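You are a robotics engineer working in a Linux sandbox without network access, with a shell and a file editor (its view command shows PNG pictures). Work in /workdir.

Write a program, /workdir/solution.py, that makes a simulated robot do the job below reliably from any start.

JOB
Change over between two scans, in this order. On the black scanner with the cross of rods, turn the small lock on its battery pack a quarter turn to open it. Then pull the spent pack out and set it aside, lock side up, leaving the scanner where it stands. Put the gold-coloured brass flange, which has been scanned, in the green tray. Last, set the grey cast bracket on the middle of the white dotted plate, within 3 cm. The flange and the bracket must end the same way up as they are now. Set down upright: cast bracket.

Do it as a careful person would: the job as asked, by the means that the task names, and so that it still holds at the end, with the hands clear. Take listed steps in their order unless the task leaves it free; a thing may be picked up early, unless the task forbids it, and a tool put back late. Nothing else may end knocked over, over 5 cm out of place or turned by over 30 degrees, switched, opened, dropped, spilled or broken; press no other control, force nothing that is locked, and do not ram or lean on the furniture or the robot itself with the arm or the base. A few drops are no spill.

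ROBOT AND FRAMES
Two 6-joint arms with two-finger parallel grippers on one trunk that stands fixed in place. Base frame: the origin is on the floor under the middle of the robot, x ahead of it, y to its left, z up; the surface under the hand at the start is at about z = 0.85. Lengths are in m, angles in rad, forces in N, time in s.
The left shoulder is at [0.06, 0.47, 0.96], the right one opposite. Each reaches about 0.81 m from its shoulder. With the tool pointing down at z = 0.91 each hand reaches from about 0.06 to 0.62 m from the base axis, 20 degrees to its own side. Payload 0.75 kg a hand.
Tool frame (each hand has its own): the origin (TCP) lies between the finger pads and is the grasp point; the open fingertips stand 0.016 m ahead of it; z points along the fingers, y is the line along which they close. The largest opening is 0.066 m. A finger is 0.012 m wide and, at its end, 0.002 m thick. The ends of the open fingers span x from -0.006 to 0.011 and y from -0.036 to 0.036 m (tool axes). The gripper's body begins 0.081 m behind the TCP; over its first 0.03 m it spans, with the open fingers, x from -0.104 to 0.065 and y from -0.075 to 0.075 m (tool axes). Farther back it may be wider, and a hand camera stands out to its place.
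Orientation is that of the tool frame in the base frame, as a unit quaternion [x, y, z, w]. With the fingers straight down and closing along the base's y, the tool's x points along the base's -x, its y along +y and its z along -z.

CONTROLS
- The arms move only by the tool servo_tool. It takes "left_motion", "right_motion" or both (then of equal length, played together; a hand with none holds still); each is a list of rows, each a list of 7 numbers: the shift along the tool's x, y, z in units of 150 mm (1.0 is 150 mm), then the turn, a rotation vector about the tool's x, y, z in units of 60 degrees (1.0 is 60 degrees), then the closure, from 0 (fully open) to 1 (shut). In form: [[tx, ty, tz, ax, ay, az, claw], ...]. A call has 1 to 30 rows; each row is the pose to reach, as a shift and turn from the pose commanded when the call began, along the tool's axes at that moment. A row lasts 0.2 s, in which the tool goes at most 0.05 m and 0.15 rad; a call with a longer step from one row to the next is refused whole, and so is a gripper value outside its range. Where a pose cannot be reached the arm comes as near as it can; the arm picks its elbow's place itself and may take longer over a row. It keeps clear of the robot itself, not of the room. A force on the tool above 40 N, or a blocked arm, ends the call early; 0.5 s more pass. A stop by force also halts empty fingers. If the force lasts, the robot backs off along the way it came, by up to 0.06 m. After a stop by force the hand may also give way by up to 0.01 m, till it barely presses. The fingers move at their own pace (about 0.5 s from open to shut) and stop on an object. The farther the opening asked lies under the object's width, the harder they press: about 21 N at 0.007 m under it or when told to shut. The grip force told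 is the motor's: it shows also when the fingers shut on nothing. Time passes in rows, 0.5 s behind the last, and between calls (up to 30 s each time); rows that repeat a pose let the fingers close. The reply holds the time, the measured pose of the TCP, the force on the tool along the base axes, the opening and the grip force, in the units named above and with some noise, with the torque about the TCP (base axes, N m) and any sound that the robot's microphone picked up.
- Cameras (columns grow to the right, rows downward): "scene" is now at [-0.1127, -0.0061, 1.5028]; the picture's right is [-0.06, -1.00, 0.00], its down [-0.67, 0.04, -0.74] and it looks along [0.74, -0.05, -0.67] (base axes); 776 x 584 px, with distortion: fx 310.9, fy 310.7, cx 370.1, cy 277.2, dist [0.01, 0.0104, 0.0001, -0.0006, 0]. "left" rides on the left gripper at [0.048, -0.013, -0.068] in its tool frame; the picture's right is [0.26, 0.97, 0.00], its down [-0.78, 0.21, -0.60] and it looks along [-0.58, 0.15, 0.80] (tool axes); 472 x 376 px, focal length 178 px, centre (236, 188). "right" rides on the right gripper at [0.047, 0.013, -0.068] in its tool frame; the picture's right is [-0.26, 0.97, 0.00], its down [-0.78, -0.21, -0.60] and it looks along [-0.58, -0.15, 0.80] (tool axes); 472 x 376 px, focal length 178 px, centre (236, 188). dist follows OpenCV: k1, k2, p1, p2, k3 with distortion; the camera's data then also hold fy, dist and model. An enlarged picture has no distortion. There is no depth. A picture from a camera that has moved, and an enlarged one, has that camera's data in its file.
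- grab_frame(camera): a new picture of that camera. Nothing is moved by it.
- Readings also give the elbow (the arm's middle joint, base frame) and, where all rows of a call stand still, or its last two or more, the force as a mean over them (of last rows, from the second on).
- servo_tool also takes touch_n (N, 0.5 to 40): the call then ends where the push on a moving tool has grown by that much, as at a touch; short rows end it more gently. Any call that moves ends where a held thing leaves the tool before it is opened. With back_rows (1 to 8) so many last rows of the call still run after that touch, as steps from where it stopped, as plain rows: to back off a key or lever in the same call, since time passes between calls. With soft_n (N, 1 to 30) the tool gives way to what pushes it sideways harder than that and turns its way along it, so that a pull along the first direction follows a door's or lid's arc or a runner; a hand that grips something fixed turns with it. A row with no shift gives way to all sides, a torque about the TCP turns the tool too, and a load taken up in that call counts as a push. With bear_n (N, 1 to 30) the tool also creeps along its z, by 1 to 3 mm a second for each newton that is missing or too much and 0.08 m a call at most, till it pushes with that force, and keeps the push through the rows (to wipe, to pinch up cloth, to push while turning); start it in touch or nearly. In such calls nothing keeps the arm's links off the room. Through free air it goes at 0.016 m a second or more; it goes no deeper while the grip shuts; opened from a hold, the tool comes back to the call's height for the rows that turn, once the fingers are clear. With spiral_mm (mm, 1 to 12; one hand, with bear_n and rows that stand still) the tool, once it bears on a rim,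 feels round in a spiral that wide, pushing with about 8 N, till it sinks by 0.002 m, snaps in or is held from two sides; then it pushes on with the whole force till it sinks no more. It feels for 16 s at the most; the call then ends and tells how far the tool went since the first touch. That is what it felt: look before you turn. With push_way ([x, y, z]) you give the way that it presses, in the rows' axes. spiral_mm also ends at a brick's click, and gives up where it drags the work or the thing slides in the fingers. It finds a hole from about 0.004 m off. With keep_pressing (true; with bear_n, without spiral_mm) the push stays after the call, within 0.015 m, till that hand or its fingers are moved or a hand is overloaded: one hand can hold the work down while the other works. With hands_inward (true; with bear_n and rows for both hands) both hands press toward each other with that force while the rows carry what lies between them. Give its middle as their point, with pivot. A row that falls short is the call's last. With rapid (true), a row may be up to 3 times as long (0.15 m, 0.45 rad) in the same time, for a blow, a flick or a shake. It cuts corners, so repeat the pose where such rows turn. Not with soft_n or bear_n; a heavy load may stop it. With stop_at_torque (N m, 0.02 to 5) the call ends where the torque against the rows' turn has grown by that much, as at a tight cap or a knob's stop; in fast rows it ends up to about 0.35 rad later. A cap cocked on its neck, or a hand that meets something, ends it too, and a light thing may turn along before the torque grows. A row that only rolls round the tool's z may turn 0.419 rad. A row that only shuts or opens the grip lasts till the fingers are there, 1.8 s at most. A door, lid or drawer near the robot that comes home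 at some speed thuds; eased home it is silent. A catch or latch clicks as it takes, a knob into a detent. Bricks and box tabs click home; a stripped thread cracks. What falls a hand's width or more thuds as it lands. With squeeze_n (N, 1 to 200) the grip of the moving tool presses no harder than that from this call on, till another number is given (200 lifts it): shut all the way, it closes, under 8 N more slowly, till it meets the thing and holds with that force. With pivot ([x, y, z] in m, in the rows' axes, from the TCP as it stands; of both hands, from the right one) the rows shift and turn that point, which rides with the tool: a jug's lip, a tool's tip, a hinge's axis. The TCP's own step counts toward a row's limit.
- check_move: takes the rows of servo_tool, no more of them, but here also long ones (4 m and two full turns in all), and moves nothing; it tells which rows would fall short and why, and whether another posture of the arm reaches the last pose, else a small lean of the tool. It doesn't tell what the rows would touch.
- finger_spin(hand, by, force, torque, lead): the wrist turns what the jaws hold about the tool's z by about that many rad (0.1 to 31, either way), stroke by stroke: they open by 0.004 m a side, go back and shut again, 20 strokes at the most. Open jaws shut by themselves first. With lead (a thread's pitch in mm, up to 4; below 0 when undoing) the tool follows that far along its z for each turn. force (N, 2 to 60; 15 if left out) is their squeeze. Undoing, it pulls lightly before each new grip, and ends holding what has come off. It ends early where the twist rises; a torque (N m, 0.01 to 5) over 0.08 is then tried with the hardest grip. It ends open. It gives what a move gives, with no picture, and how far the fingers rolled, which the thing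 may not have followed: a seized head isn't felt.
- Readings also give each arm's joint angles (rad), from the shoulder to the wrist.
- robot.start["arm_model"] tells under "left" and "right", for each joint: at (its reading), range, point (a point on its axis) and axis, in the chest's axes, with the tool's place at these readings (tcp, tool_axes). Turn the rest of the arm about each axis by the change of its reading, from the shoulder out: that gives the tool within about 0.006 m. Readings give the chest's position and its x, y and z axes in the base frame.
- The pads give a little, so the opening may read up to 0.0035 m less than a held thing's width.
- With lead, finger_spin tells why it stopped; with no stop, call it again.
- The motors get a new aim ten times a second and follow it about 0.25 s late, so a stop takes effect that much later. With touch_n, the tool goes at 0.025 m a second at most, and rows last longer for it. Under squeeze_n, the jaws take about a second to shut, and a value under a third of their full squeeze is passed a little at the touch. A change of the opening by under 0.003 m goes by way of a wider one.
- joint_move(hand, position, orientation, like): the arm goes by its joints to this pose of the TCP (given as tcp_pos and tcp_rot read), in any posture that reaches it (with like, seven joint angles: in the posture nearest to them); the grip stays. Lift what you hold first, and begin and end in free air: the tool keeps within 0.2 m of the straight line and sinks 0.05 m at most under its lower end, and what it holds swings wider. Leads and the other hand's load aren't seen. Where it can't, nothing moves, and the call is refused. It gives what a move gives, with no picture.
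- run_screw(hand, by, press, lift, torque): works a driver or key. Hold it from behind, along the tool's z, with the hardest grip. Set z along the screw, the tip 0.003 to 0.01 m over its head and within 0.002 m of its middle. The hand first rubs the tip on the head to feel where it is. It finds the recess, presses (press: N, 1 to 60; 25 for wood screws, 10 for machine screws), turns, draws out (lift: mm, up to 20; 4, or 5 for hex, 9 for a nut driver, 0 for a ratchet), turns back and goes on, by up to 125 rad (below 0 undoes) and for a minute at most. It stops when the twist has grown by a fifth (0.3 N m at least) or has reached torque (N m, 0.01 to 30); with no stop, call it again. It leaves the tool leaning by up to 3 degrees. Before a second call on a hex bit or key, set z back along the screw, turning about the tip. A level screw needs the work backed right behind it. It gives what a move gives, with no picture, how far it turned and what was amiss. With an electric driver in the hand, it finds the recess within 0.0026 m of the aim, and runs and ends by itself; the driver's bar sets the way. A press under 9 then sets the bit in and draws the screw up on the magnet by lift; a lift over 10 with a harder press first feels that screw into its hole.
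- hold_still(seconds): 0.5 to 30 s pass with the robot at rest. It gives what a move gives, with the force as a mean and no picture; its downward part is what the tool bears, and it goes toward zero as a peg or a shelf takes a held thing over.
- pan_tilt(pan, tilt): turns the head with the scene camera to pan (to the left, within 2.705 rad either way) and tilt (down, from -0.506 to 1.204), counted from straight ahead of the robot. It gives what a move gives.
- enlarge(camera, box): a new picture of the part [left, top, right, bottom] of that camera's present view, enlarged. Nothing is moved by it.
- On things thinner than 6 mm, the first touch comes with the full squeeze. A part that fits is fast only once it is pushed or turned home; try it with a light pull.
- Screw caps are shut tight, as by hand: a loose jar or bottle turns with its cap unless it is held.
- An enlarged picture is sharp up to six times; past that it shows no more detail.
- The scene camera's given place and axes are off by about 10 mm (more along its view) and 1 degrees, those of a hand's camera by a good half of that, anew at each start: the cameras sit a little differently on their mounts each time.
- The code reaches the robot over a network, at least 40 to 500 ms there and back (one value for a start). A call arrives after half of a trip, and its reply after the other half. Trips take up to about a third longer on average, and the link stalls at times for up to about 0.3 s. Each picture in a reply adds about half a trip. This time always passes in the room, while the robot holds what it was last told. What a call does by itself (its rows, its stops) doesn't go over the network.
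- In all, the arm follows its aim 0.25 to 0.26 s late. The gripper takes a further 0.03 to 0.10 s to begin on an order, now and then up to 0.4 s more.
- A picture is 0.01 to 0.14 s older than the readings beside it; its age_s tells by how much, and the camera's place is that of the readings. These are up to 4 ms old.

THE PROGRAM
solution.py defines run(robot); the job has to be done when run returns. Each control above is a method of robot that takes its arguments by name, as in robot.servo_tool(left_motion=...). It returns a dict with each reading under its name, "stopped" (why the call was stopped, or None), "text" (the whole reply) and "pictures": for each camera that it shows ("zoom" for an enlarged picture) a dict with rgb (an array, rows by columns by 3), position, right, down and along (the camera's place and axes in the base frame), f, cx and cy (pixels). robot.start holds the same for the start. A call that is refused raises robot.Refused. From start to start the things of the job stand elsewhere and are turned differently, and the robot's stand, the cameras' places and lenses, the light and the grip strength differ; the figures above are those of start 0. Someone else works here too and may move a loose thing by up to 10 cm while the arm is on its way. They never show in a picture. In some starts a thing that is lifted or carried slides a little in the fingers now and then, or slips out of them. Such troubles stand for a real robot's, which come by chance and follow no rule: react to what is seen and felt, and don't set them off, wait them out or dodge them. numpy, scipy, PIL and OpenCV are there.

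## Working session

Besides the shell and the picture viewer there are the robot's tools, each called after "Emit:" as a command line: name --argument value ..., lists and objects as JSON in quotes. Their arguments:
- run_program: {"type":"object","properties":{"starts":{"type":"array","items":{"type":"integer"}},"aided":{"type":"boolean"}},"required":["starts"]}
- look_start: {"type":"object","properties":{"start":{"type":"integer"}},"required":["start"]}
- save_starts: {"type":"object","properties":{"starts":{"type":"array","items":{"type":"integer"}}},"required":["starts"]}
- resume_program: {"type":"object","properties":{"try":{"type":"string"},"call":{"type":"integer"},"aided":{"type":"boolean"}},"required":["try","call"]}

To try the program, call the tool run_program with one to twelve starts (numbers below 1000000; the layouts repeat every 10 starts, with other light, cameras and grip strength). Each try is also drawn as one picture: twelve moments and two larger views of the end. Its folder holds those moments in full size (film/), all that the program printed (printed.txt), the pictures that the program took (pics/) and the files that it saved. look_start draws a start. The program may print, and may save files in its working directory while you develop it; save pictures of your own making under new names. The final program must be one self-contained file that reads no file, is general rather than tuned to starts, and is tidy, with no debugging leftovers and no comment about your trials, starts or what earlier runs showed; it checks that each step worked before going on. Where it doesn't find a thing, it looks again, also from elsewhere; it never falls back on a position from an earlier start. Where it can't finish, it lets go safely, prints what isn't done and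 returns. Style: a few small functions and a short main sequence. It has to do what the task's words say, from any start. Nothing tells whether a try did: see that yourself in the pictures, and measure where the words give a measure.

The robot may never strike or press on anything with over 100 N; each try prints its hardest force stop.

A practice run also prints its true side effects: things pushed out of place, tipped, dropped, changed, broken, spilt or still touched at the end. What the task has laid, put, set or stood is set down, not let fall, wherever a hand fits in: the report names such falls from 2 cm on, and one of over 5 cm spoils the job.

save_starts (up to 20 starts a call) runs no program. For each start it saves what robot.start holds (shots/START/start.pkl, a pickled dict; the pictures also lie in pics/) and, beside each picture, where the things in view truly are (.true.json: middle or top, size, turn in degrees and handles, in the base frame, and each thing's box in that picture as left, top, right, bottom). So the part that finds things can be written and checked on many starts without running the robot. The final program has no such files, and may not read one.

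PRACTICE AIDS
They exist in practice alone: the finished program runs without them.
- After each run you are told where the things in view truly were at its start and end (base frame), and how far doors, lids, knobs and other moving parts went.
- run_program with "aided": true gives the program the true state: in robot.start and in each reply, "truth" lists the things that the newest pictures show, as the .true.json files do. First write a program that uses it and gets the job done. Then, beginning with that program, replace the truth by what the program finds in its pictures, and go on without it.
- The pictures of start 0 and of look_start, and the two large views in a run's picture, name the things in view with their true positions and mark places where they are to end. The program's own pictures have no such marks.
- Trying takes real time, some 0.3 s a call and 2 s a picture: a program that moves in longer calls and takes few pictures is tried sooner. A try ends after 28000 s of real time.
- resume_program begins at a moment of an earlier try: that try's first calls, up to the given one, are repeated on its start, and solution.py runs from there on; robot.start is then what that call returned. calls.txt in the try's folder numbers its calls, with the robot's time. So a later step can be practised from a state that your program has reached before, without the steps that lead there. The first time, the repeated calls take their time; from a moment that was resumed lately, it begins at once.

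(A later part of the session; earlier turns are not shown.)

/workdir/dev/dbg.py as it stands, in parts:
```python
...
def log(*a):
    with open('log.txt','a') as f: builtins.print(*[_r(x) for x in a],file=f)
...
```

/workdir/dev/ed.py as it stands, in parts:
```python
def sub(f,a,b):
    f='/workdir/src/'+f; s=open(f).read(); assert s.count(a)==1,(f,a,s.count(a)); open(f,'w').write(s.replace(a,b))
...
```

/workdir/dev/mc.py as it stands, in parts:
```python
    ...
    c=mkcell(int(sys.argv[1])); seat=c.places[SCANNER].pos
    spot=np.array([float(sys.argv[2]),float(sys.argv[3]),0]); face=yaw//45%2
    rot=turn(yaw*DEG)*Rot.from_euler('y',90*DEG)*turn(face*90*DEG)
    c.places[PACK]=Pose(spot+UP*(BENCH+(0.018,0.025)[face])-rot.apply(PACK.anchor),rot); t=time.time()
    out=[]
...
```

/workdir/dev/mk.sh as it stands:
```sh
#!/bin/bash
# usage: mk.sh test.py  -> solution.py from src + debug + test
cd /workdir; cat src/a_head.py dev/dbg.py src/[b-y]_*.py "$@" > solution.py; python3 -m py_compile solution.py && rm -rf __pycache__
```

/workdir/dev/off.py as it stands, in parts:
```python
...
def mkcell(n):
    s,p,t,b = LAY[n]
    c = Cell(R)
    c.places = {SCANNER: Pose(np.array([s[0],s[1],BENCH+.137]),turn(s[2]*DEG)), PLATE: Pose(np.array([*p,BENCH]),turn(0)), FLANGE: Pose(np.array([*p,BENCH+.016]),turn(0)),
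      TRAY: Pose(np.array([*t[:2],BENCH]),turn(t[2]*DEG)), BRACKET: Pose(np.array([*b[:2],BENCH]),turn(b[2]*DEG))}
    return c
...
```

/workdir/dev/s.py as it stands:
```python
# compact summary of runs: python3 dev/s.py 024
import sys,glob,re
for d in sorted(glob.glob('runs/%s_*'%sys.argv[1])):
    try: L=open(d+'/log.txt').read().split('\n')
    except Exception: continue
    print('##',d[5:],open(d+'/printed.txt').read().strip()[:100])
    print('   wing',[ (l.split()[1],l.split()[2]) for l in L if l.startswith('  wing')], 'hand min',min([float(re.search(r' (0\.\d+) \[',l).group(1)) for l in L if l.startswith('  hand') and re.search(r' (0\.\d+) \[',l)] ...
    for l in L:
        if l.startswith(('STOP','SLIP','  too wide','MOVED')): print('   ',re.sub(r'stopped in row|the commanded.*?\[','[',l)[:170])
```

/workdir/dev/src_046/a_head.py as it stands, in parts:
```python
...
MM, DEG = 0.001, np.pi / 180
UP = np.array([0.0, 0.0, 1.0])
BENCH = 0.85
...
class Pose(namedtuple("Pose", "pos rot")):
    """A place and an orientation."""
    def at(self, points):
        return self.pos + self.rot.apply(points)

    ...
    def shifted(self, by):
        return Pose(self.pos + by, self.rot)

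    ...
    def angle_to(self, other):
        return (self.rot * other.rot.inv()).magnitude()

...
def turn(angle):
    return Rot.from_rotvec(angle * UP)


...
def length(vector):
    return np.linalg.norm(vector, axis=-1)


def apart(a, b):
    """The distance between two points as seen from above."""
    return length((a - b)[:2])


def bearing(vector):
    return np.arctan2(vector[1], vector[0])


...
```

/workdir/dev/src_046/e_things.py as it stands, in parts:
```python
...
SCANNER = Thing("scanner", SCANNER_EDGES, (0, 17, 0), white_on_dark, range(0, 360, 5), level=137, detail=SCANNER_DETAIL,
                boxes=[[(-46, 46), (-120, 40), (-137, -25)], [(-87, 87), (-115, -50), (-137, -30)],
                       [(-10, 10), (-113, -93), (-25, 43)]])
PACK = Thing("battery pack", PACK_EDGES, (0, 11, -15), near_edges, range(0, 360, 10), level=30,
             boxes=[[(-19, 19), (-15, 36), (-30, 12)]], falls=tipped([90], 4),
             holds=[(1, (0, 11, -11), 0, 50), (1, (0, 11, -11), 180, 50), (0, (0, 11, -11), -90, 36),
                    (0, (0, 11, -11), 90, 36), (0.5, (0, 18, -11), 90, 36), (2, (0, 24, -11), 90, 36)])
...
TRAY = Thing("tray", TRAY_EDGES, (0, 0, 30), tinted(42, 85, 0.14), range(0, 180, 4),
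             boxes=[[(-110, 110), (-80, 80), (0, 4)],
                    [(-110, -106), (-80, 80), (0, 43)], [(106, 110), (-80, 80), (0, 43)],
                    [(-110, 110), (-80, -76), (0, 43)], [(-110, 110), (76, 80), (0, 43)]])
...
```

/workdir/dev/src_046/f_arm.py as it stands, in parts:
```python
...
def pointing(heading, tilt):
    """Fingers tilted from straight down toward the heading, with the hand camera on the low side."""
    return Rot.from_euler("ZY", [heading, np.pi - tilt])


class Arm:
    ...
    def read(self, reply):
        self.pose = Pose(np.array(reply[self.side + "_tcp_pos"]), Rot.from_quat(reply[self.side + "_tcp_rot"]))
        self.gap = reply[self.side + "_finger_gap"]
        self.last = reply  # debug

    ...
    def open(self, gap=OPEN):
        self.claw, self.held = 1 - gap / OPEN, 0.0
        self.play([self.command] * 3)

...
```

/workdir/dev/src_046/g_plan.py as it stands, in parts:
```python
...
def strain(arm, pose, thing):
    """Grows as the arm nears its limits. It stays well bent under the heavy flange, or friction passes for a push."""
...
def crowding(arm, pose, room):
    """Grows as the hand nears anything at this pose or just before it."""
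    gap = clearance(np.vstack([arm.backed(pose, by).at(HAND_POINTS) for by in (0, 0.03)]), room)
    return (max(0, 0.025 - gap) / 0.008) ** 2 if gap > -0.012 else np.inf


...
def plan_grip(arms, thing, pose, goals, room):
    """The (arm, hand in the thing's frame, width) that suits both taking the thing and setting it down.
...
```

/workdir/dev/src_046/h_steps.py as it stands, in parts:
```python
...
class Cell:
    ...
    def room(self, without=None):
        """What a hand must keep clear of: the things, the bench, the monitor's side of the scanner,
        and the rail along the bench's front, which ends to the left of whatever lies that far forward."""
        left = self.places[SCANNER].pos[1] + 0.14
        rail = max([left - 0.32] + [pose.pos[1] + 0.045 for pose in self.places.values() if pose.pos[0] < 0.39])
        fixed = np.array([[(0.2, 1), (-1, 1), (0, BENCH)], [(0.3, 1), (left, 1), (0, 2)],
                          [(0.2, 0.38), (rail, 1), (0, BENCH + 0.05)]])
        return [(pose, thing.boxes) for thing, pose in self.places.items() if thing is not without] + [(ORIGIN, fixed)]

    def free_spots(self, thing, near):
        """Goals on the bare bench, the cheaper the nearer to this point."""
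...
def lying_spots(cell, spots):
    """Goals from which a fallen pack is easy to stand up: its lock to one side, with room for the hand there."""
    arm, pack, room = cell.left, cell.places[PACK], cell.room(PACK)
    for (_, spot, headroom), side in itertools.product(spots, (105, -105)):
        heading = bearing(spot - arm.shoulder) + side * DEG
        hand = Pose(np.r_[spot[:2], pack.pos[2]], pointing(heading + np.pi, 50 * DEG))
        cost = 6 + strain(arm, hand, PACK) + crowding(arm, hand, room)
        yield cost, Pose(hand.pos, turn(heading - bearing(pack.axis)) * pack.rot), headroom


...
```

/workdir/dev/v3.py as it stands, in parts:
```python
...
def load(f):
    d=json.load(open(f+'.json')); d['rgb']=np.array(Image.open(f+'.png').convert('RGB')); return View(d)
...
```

```bash
cd /workdir && grep -v "^    ->" runs/046_start165/log.txt | sed -n '/SLIP test/,$p' | cut -c1-190 | sed -n 20,50p; cat > dev/mc2.py <<'E'
exec(open('dev/off.py').read())
import sys
c=mkcell(4); c.places[SCANNER]=Pose(np.array([.589,.229,.987]),turn(36*DEG)); c.places[TRAY]=Pose(np.array([.366,-.075,BENCH]),turn(82*DEG))
seat=c.places[SCANNER].pos
# lean [50.4,-27.3] = cross(axis, UP)/DEG -> axis=( -c_y, c_x ) 
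ax=np.array([27.3,50.4,0]); ax/=length(ax)
for face in (0,1,2,3):
    rot=turn(bearing(ax))*Rot.from_euler('y',90*DEG)*turn(face*90*DEG)
    pose=Pose(np.array([.4429,.1075,.867]),rot); c.places[PACK]=pose
    room=c.room(PACK)
    g=[x for x in c.free_spots(PACK, seat) if length((x[1]-seat)[:2])>0.12]
    print('face',face, pose.at(PACK.anchor)/MM)
    try: plan_grip([c.left],PACK,pose,g,room)
    except Failed as e: print(e)
    try: plan_grip([c.left],PACK,pose,list(lying_spots(c,g)),room)
    except Failed as e: print(e)
E
python3 dev/mc2.py
```

```text
  head battery pack 0.3 [739.1 225.6 885.9] -72.96 tilt 25.31
  head battery pack 0.71 [507.7 386.8 867.3] 26.74 tilt 86.83
plan grip battery pack inf None
Traceback (most recent call last):
  File "solution.py", line 1148, in run
    see_through(cell, step)
    ~~~~~~~~~~~^^^^^^^^^^^^
  File "solution.py", line 1134, in see_through
    return step(cell)
  File "solution.py", line 1082, in remove_pack
    bring(cell, PACK, [cell.left], goals, lambda pose: abs(pose.pos[2] - BENCH - PACK.level) < 0.015)
    ~~~~~^^^^^^^^^^^^^^^^^^^^^^^^^^^^^^^^^^^^^^^^^^^^^^^^^^^^^^^^^^^^^^^^^^^^^^^^^^^^^^^^^^^^^^^^^^^^
  File "solution.py", line 1051, in bring
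    arm, grip = take(cell, thing, arms, goals)
                ~~~~^^^^^^^^^^^^^^^^^^^^^^^^^^
  File "solution.py", line 999, in take
    pose, (arm, grip, width) = approach(cell, seen_as, plan)
                               ~~~~~~~~^^^^^^^^^^^^^^^^^^^^^
  File "solution.py", line 913, in approach
    arm, grip, *_ = plan(pose)
                    ~~~~^^^^^^
  File "solution.py", line 996, in plan
    return plan_grip(arms, thing, pose, goals(), cell.room(thing))
  File "solution.py", line 818, in plan_grip
    raise Failed(f"the {thing.name} is out of reach")
<run_path>.Failed: the battery pack is out of reach

face 0 [426.1  99.5 867. ]
plan grip battery pack 23.1 ['left', 54.0, -118.4, 50.0, 12.6, 499.7]
plan grip battery pack 32.9 ['left', 54.0, -118.4, 50.0, 12.6, 499.7]
face 1 [435.8  94.3 878. ]
plan grip battery pack 25.9 ['left', 60.0, -118.4, 36.0, 3.6, 511.0]
plan grip battery pack 30.7 ['left', 18.0, -118.4, 36.0, 16.0, 528.6]
face 2 [445.4  89.1 867. ]
plan grip battery pack 34.8 ['left', 60.0, -118.4, 50.0, -5.9, 521.5]
plan grip battery pack 29.5 ['left', 12.0, -118.4, 50.0, 20.2, 541.7]
face 3 [435.8  94.3 856. ]
plan grip battery pack 26.5 ['left', 54.0, -118.4, 36.0, 3.2, 510.2]
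plan grip battery pack 35.3 ['left', 18.0, -118.4, 36.0, 10.0, 524.2]
```

```bash
cd /workdir && python3 - <<'E'
import json,glob
for n in range(10):
    for f in glob.glob(f'shots/{n}/pics/*scene*.true.json'):
        d=json.load(open(f))
        L=d if isinstance(d,list) else d.get('things',d)
        for t in L:
            if 'monitor' in t['name'] or t['name']=='laser scanner': print(n,{k:v for k,v in t.items() if k!='box'})
E
```

```text
0 {'name': 'laser scanner', 'centre': [0.652, 0.279, 0.939], 'size': [0.174, 0.159, 0.179], 'yaw': -94.0, 'tilt': 0, 'foot_top_z': [0.85, 1.029]}
0 {'name': 'upright monitor', 'centre': [0.54, 0.661, 1.185], 'size': [0.37, 0.168, 0.671], 'yaw': 0.0, 'tilt': 0, 'foot_top_z': [0.85, 1.521]}
1 {'name': 'laser scanner', 'centre': [0.6, 0.332, 0.939], 'size': [0.174, 0.159, 0.179], 'yaw': -6.0, 'tilt': 0, 'foot_top_z': [0.85, 1.029]}
1 {'name': 'upright monitor', 'centre': [0.539, 0.663, 1.185], 'size': [0.37, 0.168, 0.671], 'yaw': -2.0, 'tilt': 0, 'foot_top_z': [0.85, 1.521]}
2 {'name': 'laser scanner', 'centre': [0.653, 0.334, 0.939], 'size': [0.174, 0.159, 0.179], 'yaw': 78.0, 'tilt': 0, 'foot_top_z': [0.85, 1.029]}
2 {'name': 'upright monitor', 'centre': [0.54, 0.561, 1.185], 'size': [0.37, 0.168, 0.671], 'yaw': 0.0, 'tilt': 0, 'foot_top_z': [0.85, 1.521]}
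3 {'name': 'laser scanner', 'centre': [0.616, 0.32, 0.939], 'size': [0.174, 0.159, 0.179], 'yaw': 49.0, 'tilt': 0, 'foot_top_z': [0.85, 1.029]}
3 {'name': 'upright monitor', 'centre': [0.54, 0.661, 1.185], 'size': [0.37, 0.168, 0.671], 'yaw': 0.0, 'tilt': 0, 'foot_top_z': [0.85, 1.521]}
4 {'name': 'laser scanner', 'centre': [0.611, 0.196, 0.939], 'size': [0.174, 0.159, 0.179], 'yaw': 33.0, 'tilt': 0, 'foot_top_z': [0.85, 1.029]}
4 {'name': 'upright monitor', 'centre': [0.538, 0.564, 1.185], 'size': [0.37, 0.168, 0.671], 'yaw': -4.0, 'tilt': 0, 'foot_top_z': [0.85, 1.521]}
5 {'name': 'laser scanner', 'centre': [0.656, 0.209, 0.939], 'size': [0.174, 0.159, 0.179], 'yaw': 102.0, 'tilt': 0, 'foot_top_z': [0.85, 1.029]}
5 {'name': 'upright monitor', 'centre': [0.54, 0.561, 1.185], 'size': [0.37, 0.168, 0.671], 'yaw': 0.0, 'tilt': 0, 'foot_top_z': [0.85, 1.521]}
6 {'name': 'laser scanner', 'centre': [0.709, 0.354, 0.939], 'size': [0.174, 0.159, 0.179], 'yaw': 90.0, 'tilt': 0, 'foot_top_z': [0.85, 1.029]}
6 {'name': 'upright monitor', 'centre': [0.59, 0.611, 1.185], 'size': [0.37, 0.168, 0.671], 'yaw': 0.0, 'tilt': 0, 'foot_top_z': [0.85, 1.521]}
7 {'name': 'laser scanner', 'centre': [0.752, 0.229, 0.939], 'size': [0.174, 0.159, 0.179], 'yaw': 95.0, 'tilt': 0, 'foot_top_z': [0.85, 1.029]}
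7 {'name': 'upright monitor', 'centre': [0.54, 0.461, 1.185], 'size': [0.37, 0.168, 0.671], 'yaw': 0.0, 'tilt': 0, 'foot_top_z': [0.85, 1.521]}
8 {'name': 'laser scanner', 'centre': [0.603, 0.3, 0.939], 'size': [0.174, 0.159, 0.179], 'yaw': 43.0, 'tilt': 0, 'foot_top_z': [0.85, 1.029]}
8 {'name': 'upright monitor', 'centre': [0.54, 0.561, 1.185], 'size': [0.37, 0.168, 0.671], 'yaw': 0.0, 'tilt': 0, 'foot_top_z': [0.85, 1.521]}
9 {'name': 'laser scanner', 'centre': [0.661, 0.284, 0.939], 'size': [0.174, 0.159, 0.179], 'yaw': 79.0, 'tilt': 0, 'foot_top_z': [0.85, 1.029]}
9 {'name': 'upright monitor', 'centre': [0.54, 0.661, 1.185], 'size': [0.37, 0.168, 0.671], 'yaw': 0.0, 'tilt': 0, 'foot_top_z': [0.85, 1.521]}
```

```bash
cd /workdir && cat dev/ed.py && python3 - <<'E'
exec(open('dev/ed.py').read())
sub('src/h_steps.py','''        """What a hand must keep clear of: the things, the bench, the monitor's side of the scanner,
        and the rail along the bench's front, which ends to the left of whatever lies that far forward."""
        left = self.places[SCANNER].pos[1] + 0.14
        rail = max([left - 0.32] + [pose.pos[1] + 0.045 for pose in self.places.values() if pose.pos[0] < 0.39])
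''','''        """What a hand must keep clear of: the things, the bench, the monitor to the left of all of them,
        and the rail along the bench's front, which ends to the left of whatever lies that far forward."""
        scanner_y, spots = self.places[SCANNER].pos[1], [pose.pos for pose in self.places.values()]
        left = max([scanner_y + 0.14] + [y + 0.09 for _, y, _ in spots])
        rail = max([scanner_y - 0.18] + [y + 0.045 for x, y, _ in spots if x < 0.39])
''')
sub('src/h_steps.py','''        hand = Pose(np.r_[spot[:2], pack.pos[2]], pointing(heading + np.pi, 50 * DEG))
        cost = 6 + strain(arm, hand, PACK) + crowding(arm, hand, room)
        yield cost, Pose(hand.pos, turn(heading - bearing(pack.axis)) * pack.rot), headroom
''','''        hand = Pose(np.r_[spot[:2], pack.at(PACK.anchor)[2]], pointing(heading + np.pi, 56 * DEG))
        rot = turn(heading - bearing(pack.axis)) * pack.rot
        goal = Pose(hand.pos - rot.apply(PACK.anchor), rot)
        if apart(goal.pos, pack.pos) > 0.06 or goal.angle_to(pack) > 30 * DEG:
            yield 6 + strain(arm, hand, PACK) + crowding(arm, hand, room), goal, headroom
''')
E
(timeout 500 python3 dev/mc.py 4 .42 .09 > /tmp/a.txt &  timeout 500 python3 dev/mc.py 5 .49 .39 > /tmp/b.txt; wait); cat /tmp/a.txt /tmp/b.txt
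```

```text
def sub(f,a,b):
    f='/workdir/src/'+f; s=open(f).read(); assert s.count(a)==1,(f,a,s.count(a)); open(f,'w').write(s.replace(a,b))
def between(f,a,b,new):
    f='/workdir/src/'+f; s=open(f).read(); i=s.index(a); j=s.index(b,i) if b else len(s); open(f,'w').write(s[:i]+new+s[j:])
0 0 lay (102, -1, 13, 516) UP (36, 8, 12, 571) 5s
45 1 UP (42, 6, 10, 588) 4s
90 0 UP (54, -7, 17, 592) 4s
135 1 lay (90, 0, 9, 541) UP (36, 9, 12, 557) 6s
180 0 UP (60, -2, 7, 581) 4s
225 1 lay (114, 5, 8, 542) UP (36, 9, 12, 557) 7s
270 0 lay (102, -5, 13, 523) UP (36, 8, 12, 571) 5s
315 1 lay (90, 3, 10, 549) UP (36, 9, 12, 557) 6s
0 0 FAIL the batte 0s
45 1 FAIL the batte 0s
90 0 FAIL the batte 0s
135 1 FAIL the batte 0s
180 0 FAIL the batte 0s
225 1 FAIL the batte 0s
270 0 FAIL the batte 0s
315 1 FAIL the batte 0sTraceback (most recent call last):
  File "<stdin>", line 2, in <module>
  File "<string>", line 2, in sub
FileNotFoundError: [Errno 2] No such file or directory: '/workdir/src/src/h_steps.py'
```

```bash
cd /workdir && python3 - <<'E'
exec(open('dev/ed.py').read())
sub('h_steps.py','''        """What a hand must keep clear of: the things, the bench, the monitor's side of the scanner,
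        and the rail along the bench's front, which ends to the left of whatever lies that far forward."""
        left = self.places[SCANNER].pos[1] + 0.14
        rail = max([left - 0.32] + [pose.pos[1] + 0.045 for pose in self.places.values() if pose.pos[0] < 0.39])
''','''        """What a hand must keep clear of: the things, the bench, the monitor to the left of all of them,
        and the rail along the bench's front, which ends to the left of whatever lies that far forward."""
        scanner_y, spots = self.places[SCANNER].pos[1], [pose.pos for pose in self.places.values()]
        left = max([scanner_y + 0.14] + [y + 0.09 for _, y, _ in spots])
        rail = max([scanner_y - 0.18] + [y + 0.045 for x, y, _ in spots if x < 0.39])
''')
sub('h_steps.py','''        hand = Pose(np.r_[spot[:2], pack.pos[2]], pointing(heading + np.pi, 50 * DEG))
        cost = 6 + strain(arm, hand, PACK) + crowding(arm, hand, room)
        yield cost, Pose(hand.pos, turn(heading - bearing(pack.axis)) * pack.rot), headroom
''','''        hand = Pose(np.r_[spot[:2], pack.at(PACK.anchor)[2]], pointing(heading + np.pi, 56 * DEG))
        rot = turn(heading - bearing(pack.axis)) * pack.rot
        goal = Pose(hand.pos - rot.apply(PACK.anchor), rot)
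        if apart(goal.pos, pack.pos) > 0.06 or goal.angle_to(pack) > 30 * DEG:
            yield 6 + strain(arm, hand, PACK) + crowding(arm, hand, room), goal, headroom
''')
E
sed -i 's/face=yaw\/\/45%2/face=(yaw\/\/45+int(sys.argv[4]))%4/; s/(0.018,0.025)\[face\]/(0.018,0.025)[face%2]/' dev/mc.py
(for k in 0 1 2 3; do timeout 200 python3 dev/mc.py 4 .42 .09 $k; done > /tmp/a.txt &  for k in 0 2; do timeout 200 python3 dev/mc.py 5 .49 .39 $k; done > /tmp/b.txt; wait); cat /tmp/a.txt; echo; cat /tmp/b.txt
```

```text
0 0 lay (90, 0, 17, 545) UP (42, 2, 10, 592) 8s
45 1 UP (42, 6, 10, 588) 4s
90 2 UP (54, -7, 17, 592) 4s
135 3 lay (96, 1, 11, 562) UP (42, 10, 10, 565) 14s
180 0 UP (60, -2, 7, 581) 4s
225 1 lay (114, 6, 14, 592) UP (42, 4, 10, 568) 7s
270 2 lay (102, -5, 13, 526) UP (42, 10, 10, 577) 7s
315 3 lay (84, 5, 18, 569) UP (42, 2, 10, 579) 17s
0 1 lay (90, 7, 17, 547) UP (42, 2, 10, 589) 8s
45 2 UP (48, 12, 3, 592) 4s
90 3 UP (42, -5, 10, 579) 9s
135 0 lay (96, -2, 11, 568) UP (42, 10, 10, 580) 7s
180 1 UP (60, 1, 7, 592) 4s
225 2 lay (114, 5, 12, 591) UP (42, 4, 10, 582) 6s
270 3 lay (90, 0, 17, 547) UP (42, 2, 10, 579) 20s
315 0 lay (84, 2, 18, 576) UP (42, 2, 10, 592) 7s
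0 2 lay (90, 0, 17, 545) UP (42, 2, 10, 592) 7s
45 3 UP (42, 6, 10, 589) 9s
90 0 UP (54, -7, 17, 592) 4s
135 1 lay (96, 1, 11, 562) UP (42, 10, 10, 563) 6s
180 2 UP (60, -2, 7, 590) 4s
225 3 lay (114, 6, 14, 592) UP (42, 4, 10, 570) 12s
270 0 lay (102, -5, 13, 523) UP (42, 10, 10, 580) 6s
315 1 lay (84, 5, 18, 569) UP (42, 2, 10, 589) 6s
0 3 lay (90, 7, 17, 547) UP (42, 2, 10, 579) 16s
45 0 UP (48, 12, 3, 592) 4s
90 1 UP (42, -5, 10, 589) 5s
135 2 lay (96, -2, 11, 568) UP (42, 10, 10, 577) 4s
180 3 UP (60, 1, 7, 567) 7s
225 0 lay (114, 5, 12, 591) UP (42, 4, 10, 585) 6s
270 1 lay (90, 0, 17, 547) UP (42, 2, 10, 589) 6s
315 2 lay (84, 2, 18, 576) UP (42, 2, 10, 592) 5s

0 0 UP (60, 4, 7, 559) 4s
45 1 lay (108, 30, 32, 530) lay (108, 27, 33, 530) UP (30, 13, 24, 514) 13s
90 2 lay (108, 27, 32, 529) lay (108, 27, 33, 529) UP (36, 15, 22, 522) 12s
135 3 lay (108, 30, 32, 530) lay (108, 27, 33, 530) UP (30, 13, 26, 524) 25s
180 0 lay (72, 26, 27, 543) UP (36, 14, 26, 544) 12s
225 1 UP (42, 9, 18, 471) 5s
270 2 UP (36, 16, 22, 507) 6s
315 3 lay (72, 27, 25, 527) UP (36, 23, 29, 548) 25s
0 2 UP (60, 26, 7, 559) 4s
45 3 lay (108, 30, 32, 530) lay (108, 27, 33, 530) UP (30, 13, 26, 524) 26s
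90 0 lay (108, 27, 32, 529) lay (108, 27, 33, 529) UP (36, 15, 24, 510) 12s
135 1 lay (108, 30, 32, 530) lay (108, 27, 33, 530) UP (30, 13, 24, 514) 12s
180 2 lay (72, 4, 25, 528) UP (54, 22, 16, 528) 10s
225 3 UP (42, 9, 18, 479) 9s
270 0 UP (36, 16, 26, 511) 5s
315 1 lay (72, 27, 25, 527) UP (36, 23, 26, 530) 9s
```

```bash
cd /workdir && cat > dev/test_move.py <<'E'

# dev only: makes the program's first belief about each thing stale by 5-10 cm, as if it had been moved since
_approach, _carry, _stale = approach, carry, set()
def _shift(cell, thing):
    rng = np.random.default_rng(int(abs(cell.places[thing].pos.sum()) * 1e7))
    by = turn(rng.uniform(0, 7)).apply([rng.uniform(0.05, 0.1), 0, 0])
    if thing is SCANNER: by[0] = -abs(by[0])
    log("MOVED", thing.name, by / MM)
    cell.places[thing] = cell.places[thing].shifted(by)
def approach(cell, thing, plan):
    if thing not in _stale:
        _stale.add(thing)
        find = cell.find
        def once(t):
            cell.find = find
            find(t); _shift(cell, t)
            return cell.places[t]
        cell.find = once
    return _approach(cell, thing, plan)
def carry(cell, arm, thing, grip, goals, onto):
    if onto and onto not in _stale:
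        _stale.add(onto); _shift(cell, onto)
    return _carry(cell, arm, thing, grip, goals, onto)
E
dev/mk.sh dev/test_move.py
```

```text
(no output)
```

Emit:
run_program --starts '[201,202,204,205,208,209]'

```text
start 201: the program ran to its end; ended at 540 s after 241 calls; force stops 0; side effects: none; picture: runs/047_start201/film.png
truly, at the start (base frame, m): scanner battery lock middle [0.604, 0.372, 0.992], turned to 0.0 degrees (shut 0.0, open 90.0); laser scanner middle [0.6, 0.332, 0.939], turned -6.0 degrees; brass flange middle [0.54, -0.09, 0.886], turned 0.0 degrees; pass tray top [0.383, 0.128, 0.854], turned 9.0 degrees; cast bracket middle [0.33, -0.141, 0.882], turned -63.0 degrees; calibration plate middle [0.54, -0.09, 0.858], turned 0.0 degrees; upright monitor middle [0.54, 0.661, 1.185], turned 0.0 degrees; scan button middle [0.622, -0.6, 0.904], slid to -0.0 (shut 0.0, open 0.003); clear button middle [0.622, -0.645, 0.904], slid to -0.0 (shut 0.0, open 0.003)
truly, at the end (base frame, m): scanner battery lock middle [0.485, 0.37, 0.885], turned to 90.0 degrees (shut 0.0, open 90.0); laser scanner middle [0.601, 0.331, 0.939], turned -4.0 degrees; brass flange middle [0.337, 0.106, 0.874], turned 22.0 degrees; pass tray top [0.383, 0.128, 0.854], turned 9.0 degrees; cast bracket middle [0.54, -0.083, 0.898], turned 40.0 degrees; calibration plate middle [0.54, -0.09, 0.858], turned 0.0 degrees; parts tray middle [0.383, 0.128, 0.872], turned 9.0 degrees; battery pack middle [0.488, 0.381, 0.865], turned -15.0 degrees
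truly, parts that move: scanner battery lock turns from 0 (shut) to 90 (open) degrees: 0 at the start, 0 to 90 on the way, 90 at the end; scan button slides from 0 (shut) to 3 (open) mm: -0 at the start, -0 to -0 on the way, -0 at the end; clear button slides from 0 (shut) to 3 (open) mm: -0 at the start, -0 to -0 on the way, -0 at the end; mode dial turns from -55 (shut) to 55 (open) degrees: -55 at the start, -55 to -55 on the way, -55 at the end; print button slides from 0 (shut) to 3 (open) mm: -0 at the start, -0 to -0 on the way, -0 at the end; light button slides from 0 (shut) to 3 (open) mm: -0 at the start, -0 to -0 on the way, -0 at the end; cell top drawer slides from 0 (shut) to 400 (open) mm: 0 at the start, 0 to 0 on the way, 0 at the end
The change-over is done.

start 202: the program ran to its end; ended at 322 s after 187 calls; force stops 0; side effects: none; picture: runs/047_start202/film.png
truly, at the start (base frame, m): scanner battery lock middle [0.614, 0.343, 0.992], turned to 0.0 degrees (shut 0.0, open 90.0); laser scanner middle [0.653, 0.334, 0.939], turned 78.0 degrees; brass flange middle [0.54, -0.19, 0.886], turned 0.0 degrees; pass tray top [0.418, 0.056, 0.854], turned 5.0 degrees; cast bracket middle [0.365, -0.224, 0.882], turned 61.0 degrees; calibration plate middle [0.54, -0.19, 0.858], turned 0.0 degrees; upright monitor middle [0.54, 0.562, 1.185], turned -1.0 degrees; parts tray middle [0.418, 0.056, 0.872], turned 5.0 degrees
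truly, at the end (base frame, m): scanner battery lock middle [0.502, 0.288, 0.885], turned to 90.0 degrees (shut 0.0, open 90.0); laser scanner middle [0.653, 0.334, 0.939], turned 78.0 degrees; brass flange middle [0.39, 0.057, 0.874], turned 15.0 degrees; pass tray top [0.418, 0.056, 0.854], turned 5.0 degrees; cast bracket middle [0.536, -0.186, 0.898], turned 34.0 degrees; calibration plate middle [0.54, -0.19, 0.858], turned 0.0 degrees; upright monitor middle [0.54, 0.562, 1.185], turned -1.0 degrees; battery pack middle [0.492, 0.293, 0.865], turned 68.0 degrees
truly, parts that move: scanner battery lock turns from 0 (shut) to 90 (open) degrees: 0 at the start, 0 to 90 on the way, 90 at the end; scan button slides from 0 (shut) to 3 (open) mm: -0 at the start, -0 to -0 on the way, -0 at the end; clear button slides from 0 (shut) to 3 (open) mm: -0 at the start, -0 to -0 on the way, -0 at the end; cell top drawer slides from 0 (shut) to 400 (open) mm: 0 at the start, 0 to 0 on the way, 0 at the end
The change-over is done.

start 204: the program ran to its end; ended at 387 s after 182 calls; force stops 0; side effects: none; picture: runs/047_start204/film.png
truly, at the start (base frame, m): scanner battery lock middle [0.589, 0.229, 0.992], turned to 0.0 degrees (shut 0.0, open 90.0); laser scanner middle [0.611, 0.196, 0.939], turned 33.0 degrees; brass flange middle [0.54, -0.19, 0.886], turned 0.0 degrees; pass tray top [0.366, -0.058, 0.854], turned -97.0 degrees; cast bracket middle [0.356, -0.239, 0.882], turned -91.0 degrees; calibration plate middle [0.54, -0.19, 0.858], turned 0.0 degrees; parts tray middle [0.366, -0.058, 0.872], turned -97.0 degrees; upright monitor middle [0.54, 0.561, 1.185], turned 0.0 degrees
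truly, at the end (base frame, m): scanner battery lock middle [0.485, 0.172, 0.885], turned to 90.0 degrees (shut 0.0, open 90.0); laser scanner middle [0.611, 0.196, 0.939], turned 34.0 degrees; brass flange middle [0.37, -0.049, 0.874], turned 36.0 degrees; pass tray top [0.366, -0.058, 0.854], turned -97.0 degrees; cast bracket middle [0.554, -0.189, 0.898], turned 25.0 degrees; calibration plate middle [0.54, -0.19, 0.858], turned 0.0 degrees; upright monitor middle [0.54, 0.561, 1.185], turned 0.0 degrees
truly, parts that move: scanner battery lock turns from 0 (shut) to 90 (open) degrees: 0 at the start, 0 to 90 on the way, 90 at the end; scan button slides from 0 (shut) to 3 (open) mm: -0 at the start, -0 to -0 on the way, -0 at the end; clear button slides from 0 (shut) to 3 (open) mm: -0 at the start, -0 to -0 on the way, -0 at the end; cell top drawer slides from 0 (shut) to 400 (open) mm: 0 at the start, 0 to 0 on the way, 0 at the end
The change-over is done.

start 205: the program ran to its end; ended at 360 s after 217 calls; force stops 0; side effects: none; picture: runs/047_start205/film.png
truly, at the start (base frame, m): scanner battery lock middle [0.617, 0.201, 0.992], turned to 0.0 degrees (shut 0.0, open 90.0); laser scanner middle [0.656, 0.209, 0.939], turned 102.0 degrees; brass flange middle [0.54, -0.19, 0.886], turned 0.0 degrees; pass tray top [0.375, 0.005, 0.854], turned -107.0 degrees; cast bracket middle [0.333, -0.206, 0.882], turned 116.0 degrees; calibration plate middle [0.54, -0.19, 0.858], turned 0.0 degrees; upright monitor middle [0.54, 0.561, 1.185], turned 0.0 degrees; parts tray middle [0.375, 0.005, 0.872], turned -107.0 degrees
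truly, at the end (base frame, m): scanner battery lock middle [0.509, 0.152, 0.885], turned to 90.0 degrees (shut 0.0, open 90.0); laser scanner middle [0.655, 0.207, 0.939], turned 104.0 degrees; brass flange middle [0.346, 0.016, 0.874], turned 43.0 degrees; pass tray top [0.348, 0.025, 0.854], turned -116.0 degrees; cast bracket middle [0.548, -0.191, 0.898], turned 28.0 degrees; calibration plate middle [0.54, -0.19, 0.858], turned 0.0 degrees
truly, parts that move: scanner battery lock turns from 0 (shut) to 90 (open) degrees: 0 at the start, 0 to 90 on the way, 90 at the end; scan button slides from 0 (shut) to 3 (open) mm: -0 at the start, -0 to -0 on the way, -0 at the end; clear button slides from 0 (shut) to 3 (open) mm: -0 at the start, -0 to -0 on the way, -0 at the end
The change-over is done.

start 208: the simulator could not run this start; take another

start 209: the program ran to its end; ended at 395 s after 213 calls; force stops 0; side effects: none; picture: runs/047_start209/film.png
truly, at the start (base frame, m): scanner battery lock middle [0.622, 0.292, 0.992], turned to 0.0 degrees (shut 0.0, open 90.0); laser scanner middle [0.661, 0.284, 0.939], turned 79.0 degrees; brass flange middle [0.54, -0.09, 0.886], turned 0.0 degrees; pass tray top [0.414, 0.144, 0.854], turned 41.0 degrees; cast bracket middle [0.425, -0.195, 0.882], turned -2.0 degrees; calibration plate middle [0.54, -0.09, 0.858], turned 0.0 degrees; upright monitor middle [0.54, 0.661, 1.185], turned 0.0 degrees; parts tray middle [0.414, 0.144, 0.872], turned 41.0 degrees
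truly, at the end (base frame, m): scanner battery lock middle [0.52, 0.341, 0.885], turned to 89.9 degrees (shut 0.0, open 90.0); laser scanner middle [0.661, 0.286, 0.939], turned 75.0 degrees; brass flange middle [0.395, 0.106, 0.874], turned 45.0 degrees; pass tray top [0.414, 0.144, 0.854], turned 40.0 degrees; cast bracket middle [0.54, -0.084, 0.898], turned 41.0 degrees; calibration plate middle [0.54, -0.09, 0.858], turned 0.0 degrees; parts tray middle [0.414, 0.144, 0.872], turned 40.0 degrees
truly, parts that move: scanner battery lock turns from 0 (shut) to 90 (open) degrees: 0 at the start, 0 to 90 on the way, 89.9 at the end; scan button slides from 0 (shut) to 3 (open) mm: -0 at the start, -0 to -0 on the way, -0 at the end; clear button slides from 0 (shut) to 3 (open) mm: -0 at the start, -0 to -0 on the way, -0 at the end; print button slides from 0 (shut) to 3 (open) mm: -0 at the start, -0 to -0 on the way, -0 at the end; mode dial turns from -55 (shut) to 55 (open) degrees: -55 at the start, -55 to -55 on the way, -55 at the end; light button slides from 0 (shut) to 3 (open) mm: -0 at the start, -0 to -0 on the way, -0 at the end; cell top drawer slides from 0 (shut) to 400 (open) mm: 0 at the start, 0 to 0 on the way, 0 at the end
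The change-over is done.
```

```bash
cd /workdir; python3 dev/s.py 047 | cut -c1-200; grep -v "^    ->" runs/047_start205/log.txt | sed -n '/===== putting/,$p' | grep -v "lowered\|settle" | cut -c1-170 | head -60; echo; grep -v "^    ->" runs/047_start201/log.txt | grep -n "=====\|MOVED\|  head" | cut -c1-150 | head -70
```

```text
## 047_start201 The change-over is done.
   wing [('0.59', '-0.33'), ('0.71', '89.76')] hand min 0.26 takes ['batt', 'flan', 'flan', 'brac', 'brac']
    MOVED scanner [-15.4 -61.4   0. ]
    MOVED flange [ -1.9 -73.1   0. ]
    MOVED tray [ 41.8 -59.7   0. ]
    STOP [ 11 (right hand): the held thing left the tool; [3.3, 2.0, 0.5] 0.0 [479.5 -36.3 974.5] 1.18
    SLIPPED or held up the right hand has lost its hold
    MOVED bracket [-98.6   5.9   0. ]
    MOVED plate [ -8.5 -57.4   0. ]
    STOP [ 1 (right hand): the held thing left the tool; [3.0, 5.9, 0.8] 0.0 [ 334.3 -157.8  924.5] 1.31
    SLIPPED or held up the right hand has lost its hold
## 047_start202 The change-over is done.
   wing [('0.51', '0.28'), ('0.62', '90.29')] hand min 0.62 takes ['batt', 'flan', 'flan', 'brac', 'brac']
    MOVED scanner [-61.3 -25.5   0. ]
    MOVED flange [29.8 47.4  0. ]
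    MOVED tray [63.9 12.4  0. ]
    MOVED bracket [ 36.6 -35.8   0. ]
    MOVED plate [-0.4 82.3  0. ]
## 047_start204 The change-over is done.
   wing [('0.53', '0.06'), ('0.55', '90.67')] hand min 0.58 takes ['batt', 'flan', 'flan', 'brac', 'brac']
    MOVED scanner [-78.7  59.8   0. ]
    MOVED flange [72.  25.8  0. ]
    MOVED tray [ 80. -47.   0.]
    MOVED bracket [ 24.7 -96.2   0. ]
    MOVED plate [ 47.9 -64.3   0. ]
## 047_start205 The change-over is done.
   wing [('0.53', '0.16'), ('0.6', '89.83')] hand min 0.52 takes ['batt', 'flan', 'flan', 'brac', 'brac']
    MOVED scanner [-33.1 -65.7   0. ]
    MOVED flange [ 72.  -62.7   0. ]
    MOVED tray [34.3 88.4  0. ]
    MOVED bracket [-29.9  42.4   0. ]
    MOVED plate [-77.9  -1.7   0. ]
## 047_start209 The change-over is done.
   wing [('0.56', '0.8'), ('0.61', '90.2')] hand min 0.45 takes ['batt', 'flan', 'flan', 'brac', 'brac']
    MOVED scanner [-69.6  11.3   0. ]
    MOVED flange [-12.4 -96.7   0. ]
    MOVED tray [-70.   -0.6   0. ]
    SLIPPED or held up the right hand has lost its hold
    STOP [ 2 (right hand): the held thing left the tool; [-0.3, -2.1, 3.0] 65.9 [ 139.5  348.4 1135.2] 1.7
    MOVED bracket [-68.7  66.5   0. ]
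    MOVED plate [ 18.1 -59.9   0. ]
===== putting the flange in the tray 201.2 38.5
  head tray 0.58 [378.1   1.3 852.6] 73.32 tilt 0.72
  head flange 0.71 [ 539.6 -193.3  872.3] 59.9 tilt 0.41
MOVED flange [ 72.  -62.7   0. ]
plan grip flange 11.81 ['right', 33.0, 19.9, 40.0, 50.3, 493.83]
  head flange 0.14 [ 609.7 -255.5  873.4] 56.53 tilt 2.36
  head flange 0.71 [ 539.7 -193.4  872.4] 59.88 tilt 0.47
plan grip flange 1.3 ['right', 24.0, 39.88, 40.0, 53.72, 490.41]
  head flange 0.71 [ 539.2 -193.2  872.8] 59.88 tilt 0.47
  hand flange 0.73 [ 541.2 -190.9  866. ] 61.25 lean [ 1.4  0.6 -0. ] off [ 2.   2.3 -6.8]
  head mount [-0.  -0.5  0.1]
plan grip flange 1.3 ['right', 24.0, 21.26, 40.0, 47.65, 491.38]
  hand flange 0.74 [ 541.1 -189.7  867. ] 61.28 lean [ 1.2  0.7 -0. ] off [ 0.4 -0.   0.6]
   gripped t 222.5 pos [ 538.3 -189.1  903.8] F [1.3, 1.6, 0.4] gap 39.2 21.3
   lifted t 224.2 pos [ 533.6 -191.2  906.6] F [-3.0, -1.5, -14.4] gap 38.4 19.9
MOVED tray [34.3 88.4  0. ]
carry flange 14.54 [420. -90. 850.] rise 40.0 clear 23.74
  carried [4.  0.  5.7]
  head tray 0.1 [412.5  90.6 851.3] 74.13 tilt 0.34
  head tray 0.56 [349.5  25.9 848.9] 63.85 tilt 0.37
  head tray 0.37 [360.9 -14.  854.4] 153.97 tilt 0.74
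  head tray 0.34 [340.9   3.6 844.9] 64.02 tilt 0.45
carry flange 1.03 [342.1  12.4 854. ] rise 61.66 clear 30.43
  carried [ 0.2  0.1 10.5]
  head tray 0.52 [349.6  26.  848.9] 63.8 tilt 0.51
   opened t 247.6 pos [343.1  17.  892. ] F [3.6, 7.3, 2.5] gap 65.6 0.1
  hand flange 0.76 [346.6  18.  855.5] 104.28 lean [ 0.7  1.1 -0. ] off [3.4 7.5 1.6]
  head tray 0.55 [350.1  26.5 848.4] 63.87 tilt 0.26
===== setting the bracket on the plate 201.2 258.1
  head plate 0.22 [ 541.4 -195.4  848.5] 0.22 tilt 0.8
  head plate 0.77 [ 538.5 -187.5  851.4] 0.04 tilt 0.63
  head bracket 0.51 [ 350.9 -214.6  824.6] 118.12 tilt 4.99
MOVED bracket [-29.9  42.4   0. ]
plan grip bracket 10.86 ['right', 18.0, 118.12, 8.0, 21.96, 392.05]
  head bracket 0.2 [ 323.9 -173.4  822.2] 119.12 tilt 1.17
  head bracket 0.57 [ 339.1 -207.1  839.9] 116.38 tilt 1.15
  head bracket 0.32 [ 375.  -204.8  845.1] -151.2 tilt 6.19
  head bracket 0.28 [ 439.  -272.2  865.5] 20.31 tilt 3.36
plan grip bracket 0.72 ['right', 18.0, 116.38, 8.0, 37.31, 386.93]
  head bracket 0.68 [ 338.8 -207.2  840.6] 116.32 tilt 1.01
  hand bracket 0.75 [ 332.9 -204.7  848.1] 117.3 lean [-1.7 -0.5  0. ] off [-8.   3.8  7.6]
  head mount [-0.  -0.4  0.1]
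plan grip bracket 0.72 ['right', 18.0, 117.3, 8.0, 45.11, 385.57]
  hand bracket 0.7 [ 333.2 -204.2  849.6] 117.19 lean [ 0.2  0.7 -0. ] off [0.  1.3 2.1]
   gripped t 281.1 pos [ 326.2 -192.4  884.2] F [-2.3, -2.2, 4.4] gap 7.6 21.2
   lifted t 282.9 pos [ 322.9 -194.6  898.1] F [-0.2, -0.1, -13.2] gap 7.6 21.1
MOVED plate [-77.9  -1.7   0. ]
carry bracket 0.73 [ 462.  -189.6  866. ] rise 20.0 clear 47.53
  carried [0.2 0.3 2.1]
  head plate 0.21 [ 460.7 -190.2  851.3] -0.72 tilt 0.73
  head plate 0.39 [ 538.7 -190.7  851.4] -0.01 tilt 0.88
   opened t 300.6 pos [ 478.6 -177.8  900.9] F [-0.3, -1.2, -1.7] gap 65.6 0.3
  hand bracket 0.74 [ 470.  -186.5  865.9] 34.0 lean [ 0.9  1.1 -0. ] off [ 7.   3.3 -0.1]
  head plate 0.21 [ 459.5 -189.8  852.6] -0.81 tilt 0.7
  head plate 0.53 [ 537.5 -190.4  852.5] -0.1 tilt 0.64
  head plate 0.43 [ 538.  -190.5  852.6] 179.79 tilt 0.89
  head plate 0.36 [ 511.5 -190.4  852.1] -0.18 tilt 0.5
  head bracket 0.37 [ 460.7 -185.8  871.8] 32.99 tilt 2.45
  head bracket 0.63 [ 474.5 -191.3  857.4] 32.43 tilt 1.26
plan grip bracket 10.52 ['right', 18.0, 32.43, 8.0, 38.79, 466.48]

1:===== getting ready 0.0 0.0
6:===== opening the lock 12.5 19.1
7:  head scanner 0.77 [588.8 361.3 978.9] -5.24 tilt 0.98
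8:MOVED scanner [-15.4 -61.4   0. ]
10:  head scanner 0.06 [558.8 294.5 987. ] -3.56 tilt 0.11
11:  head scanner 0.77 [588.7 361.2 979. ] -5.25 tilt 0.99
13:  head scanner 0.77 [588.5 361.1 979.1] -5.23 tilt 0.95
15:  head mount [ 0.9 -0.5  0.3]
27:===== setting the pack aside 104.1 27.1
28:  head tray 0.6 [381.7 123.4 855.1] 9.65 tilt 0.49
29:  head plate 0.56 [537.9 -93.1 859.8] 0.59 tilt 0.97
30:  head plate 0.41 [548.7 -94.2 855.2] -0.34 tilt 4.75
31:  head plate 0.3 [ 537.7 -110.8  842.2] 89.89 tilt 1.38
32:  head flange 0.72 [537.7 -93.2 876. ] 0.63 tilt 0.61
33:  head bracket 0.62 [ 336.4 -149.3  847.5] -61.94 tilt 0.81
34:  head scanner 0.76 [596.6 368.5 992.9] -3.05 tilt 0.92
36:  head scanner 0.76 [596.6 368.5 992.9] -3.05 tilt 0.92
38:  head mount [ 1.  -0.4  0.3]
54:===== putting the flange in the tray 235.6 27.1
55:  head tray 0.6 [382.6 121.6 855.5] 9.54 tilt 0.49
56:  head flange 0.72 [537.6 -95.2 877.4] 0.46 tilt 0.66
57:MOVED flange [ -1.9 -73.1   0. ]
59:  head flange 0.17 [ 536.1 -165.6  876. ] 0.69 tilt 3.85
60:  head flange 0.72 [538.  -95.2 877. ] 0.56 tilt 0.67
62:  head flange 0.71 [537.1 -95.1 877.9] 0.49 tilt 0.69
64:  head mount [ 0.7 -0.6  0.4]
72:MOVED tray [ 41.8 -59.7   0. ]
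77:  head tray 0.2 [427.4  61.5 852.4] 2.53 tilt 1.16
78:  head tray 0.61 [378.3 125.1 852.9] 9.66 tilt 0.35
79:  head flange 0.22 [538.  -91.8 870.7] 0.04 tilt 3.13
80:  head flange 0.77 [503.7 -67.6 872.1] -1.92 tilt 0.29
82:  head flange 0.52 [503.8 -67.7 871.9] -2.07 tilt 0.45
84:  head mount [ 0.7 -0.6  0.4]
95:  head tray 0.51 [379.4 124.8 852.6] 9.74 tilt 0.5
101:  head tray 0.61 [379.  124.6 853.2] 9.64 tilt 0.35
102:===== setting the bracket on the plate 278.1 359.5
103:  head plate 0.76 [535.7 -91.9 856.4] 0.54 tilt 0.7
104:  head bracket 0.61 [ 334.1 -148.3  844.8] -61.99 tilt 1.0
105:MOVED bracket [-98.6   5.9   0. ]
107:  head bracket 0.18 [ 235.3 -143.4  847.2] -62.39 tilt 2.65
108:  head bracket 0.3 [301.3 -84.  854.5] 96.92 tilt 2.72
109:  head bracket 0.31 [312.4 -69.4 854. ] -176.79 tilt 4.82
110:  head bracket 0.31 [291.  -94.7 856. ] -178.21 tilt 3.5
112:  head bracket 0.19 [ 236.4 -142.6  842.2] -62.0 tilt 0.89
113:  head bracket 0.62 [ 333.7 -148.   845.3] -61.92 tilt 1.1
115:  head bracket 0.47 [ 333.9 -148.1  845. ] -62.01 tilt 0.87
116:  head bracket 0.48 [ 335.4 -149.1  843. ] -62.31 tilt 0.75
117:  head bracket 0.34 [443.8 -83.1 860.5] 170.7 tilt 0.82
118:  head bracket 0.32 [459.4 -79.3 861.1] 76.1 tilt 2.48
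120:  head mount [ 0.5 -0.8  0.5]
128:MOVED plate [ -8.5 -57.4   0. ]
133:  head plate 0.17 [ 532.9 -151.9  855.1] 0.29 tilt 0.38
134:  head plate 0.77 [533.1 -88.  854.3] 0.71 tilt 0.38
135:  head bracket 0.34 [ 326.6 -142.   852.8] -59.54 tilt 4.52
136:  head bracket 0.58 [ 325.4 -142.3  843.6] -60.16 tilt 1.32
137:  head bracket 0.33 [458.  -73.9 860. ] 89.17 tilt 10.99
138:  head bracket 0.28 [ 357.5 -161.2  856.5] 179.79 tilt 2.32
140:  head bracket 0.45 [ 325.8 -142.4  842.8] -60.14 tilt 1.5
141:  head bracket 0.44 [ 326.3 -142.8  842.3] -60.32 tilt 1.25
142:  head bracket 0.32 [447.  -63.1 848.3] -171.49 tilt 8.99
143:  head bracket 0.34 [ 356.  -156.7  855. ] 120.45 tilt 0.49
145:  head mount [ 0.5 -0.9  0.5]
156:  head plate 0.49 [532.1 -87.  853.1] 0.8 tilt 0.38
157:  head plate 0.49 [532.  -87.  853.2] 0.7 tilt 0.26
158:  head plate 0.35 [505.6 -87.3 853.4] 0.68 tilt 1.81
159:  head plate 0.31 [ 506.1 -101.7  854.7] 90.52 tilt 2.47
165:  head plate 0.49 [532.3 -86.9 852.9] 0.66 tilt 0.31
166:  head plate 0.49 [532.3 -86.9 852.9] 0.65 tilt 0.32
```

```bash
cd /workdir && grep -v "^    ->" runs/047_start209/log.txt | sed -n '/===== putting/,/===== setting the br/p' | grep -v "settle" | cut -c1-190 | head -70; tail -n +1 runs/047_start209/calls.txt 2>/dev/null | head -3
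```

```text
===== putting the flange in the tray 204.9 39.3
  head tray 0.61 [412.7 143.3 850.7] 40.82 tilt 0.41
  head flange 0.66 [534.  -91.  869.3] 0.19 tilt 1.14
MOVED flange [-12.4 -96.7   0. ]
plan grip flange 24.08 ['right', 18.0, 20.19, 40.0, 24.96, 499.08]
  head flange 0.13 [ 519.6 -189.1  869.9] -1.28 tilt 0.85
  head flange 0.69 [534.  -91.  869.2] 0.15 tilt 1.08
plan grip flange 11.91 ['right', 45.0, 20.15, 40.0, 24.88, 478.45]
  head flange 0.49 [535.  -91.1 868.2] 0.27 tilt 0.83
  head flange 0.49 [536.1 -91.2 867.1] 0.35 tilt 0.8
  head flange 0.49 [536.1 -91.2 867.2] 60.3 tilt 0.82
  head flange 0.27 [512.8 -92.  860.7] -0.61 tilt 7.32
  hand flange 0.64 [539.7 -86.2 867.9] -1.24 lean [-1.8 -0.1  0. ] off [ 4.7  4.9 -0.3]
  head mount [-0.3 -0.  -0.1]
plan grip flange 11.91 ['right', 45.0, 18.75, 40.0, 24.54, 484.69]
  hand flange 0.63 [539.7 -86.3 867.8] -1.19 lean [-1.8  0.1  0. ] off [-0.1  1.2  0.2]
   gripped t 236.7 pos [536.1 -89.5 904. ] F [-11.3, -12.8, 3.1] gap 39.1 33.2
   lifted t 238.6 pos [534.7 -92.4 906.1] F [1.1, -0.1, -13.7] gap 38.6 32.7
MOVED tray [-70.   -0.6   0. ]
carry flange 4.79 [309.2 113.4 854. ] rise 60.0 clear 14.55
SLIPPED or held up the right hand has lost its hold
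STOP stopped in row 2 (right hand): the held thing left the tool; the commanded pose is now the [-0.3, -2.1, 3.0] 65.9 [ 139.5  348.4 1135.2] 1.7
  head tray 0.12 [342.7 141.1 855.7] 40.23 tilt 0.34
  head tray 0.61 [414.5 145.  852.6] 40.92 tilt 0.34
  head flange 0.67 [537.2 -90.1 870.7] 5.37 tilt 0.96
plan grip flange 23.8 ['right', 45.0, 5.37, 40.0, 25.37, 501.91]
  head flange 0.39 [537.1 -90.2 870.9] 5.24 tilt 0.82
  head flange 0.38 [544.6 -90.9 863.5] 5.9 tilt 0.16
  head flange 0.27 [516.1 -92.4 860.2] -0.55 tilt 6.02
  hand flange 0.63 [540.7 -87.2 868.2] 3.99 lean [-1.7  0.2  0. ] off [ 3.4 -0.3 -3.2]
  head mount [-0.3 -0.  -0.1]
plan grip flange 13.93 ['right', 45.0, 24.0, 40.0, 20.63, 479.6]
  hand flange 0.64 [539.6 -87.2 867.6] 4.06 lean [-1.9 -0.2  0. ] off [-1.   1.  -0.3]
   gripped t 275.6 pos [535.6 -89.7 904.8] F [-4.9, -5.8, 2.2] gap 39.1 33.6
   lifted t 277.5 pos [533.6 -91.4 906.2] F [1.8, 0.8, -14.7] gap 38.6 31.7
carry flange 11.6 [393.2 104.  854. ] rise 60.0 clear 5.12
  carried [-0.  -0.2 16. ]
  head tray 0.55 [415.3 145.7 851.4] 40.94 tilt 0.31
  lowered [  0.5   1.6 -10.9] [-0.1, -0.3, 5.1]
  lowered [  1.    1.7 -11.5] [0.5, -0.9, 10.6]
   opened t 293.4 pos [392.  105.9 894. ] F [2.0, 0.6, 4.0] gap 65.9 0.1
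  hand flange 0.64 [392.9 109.4 856.1] 43.53 lean [-1.2 -0.9  0. ] off [-0.   2.3  1.3]
  head tray 0.62 [414.6 145.4 852.5] 40.92 tilt 0.29
===== setting the bracket on the plate 241.4 306.5
1 4.4 s servo_tool
2 8.7 s servo_tool
3 11.6 s servo_tool
```

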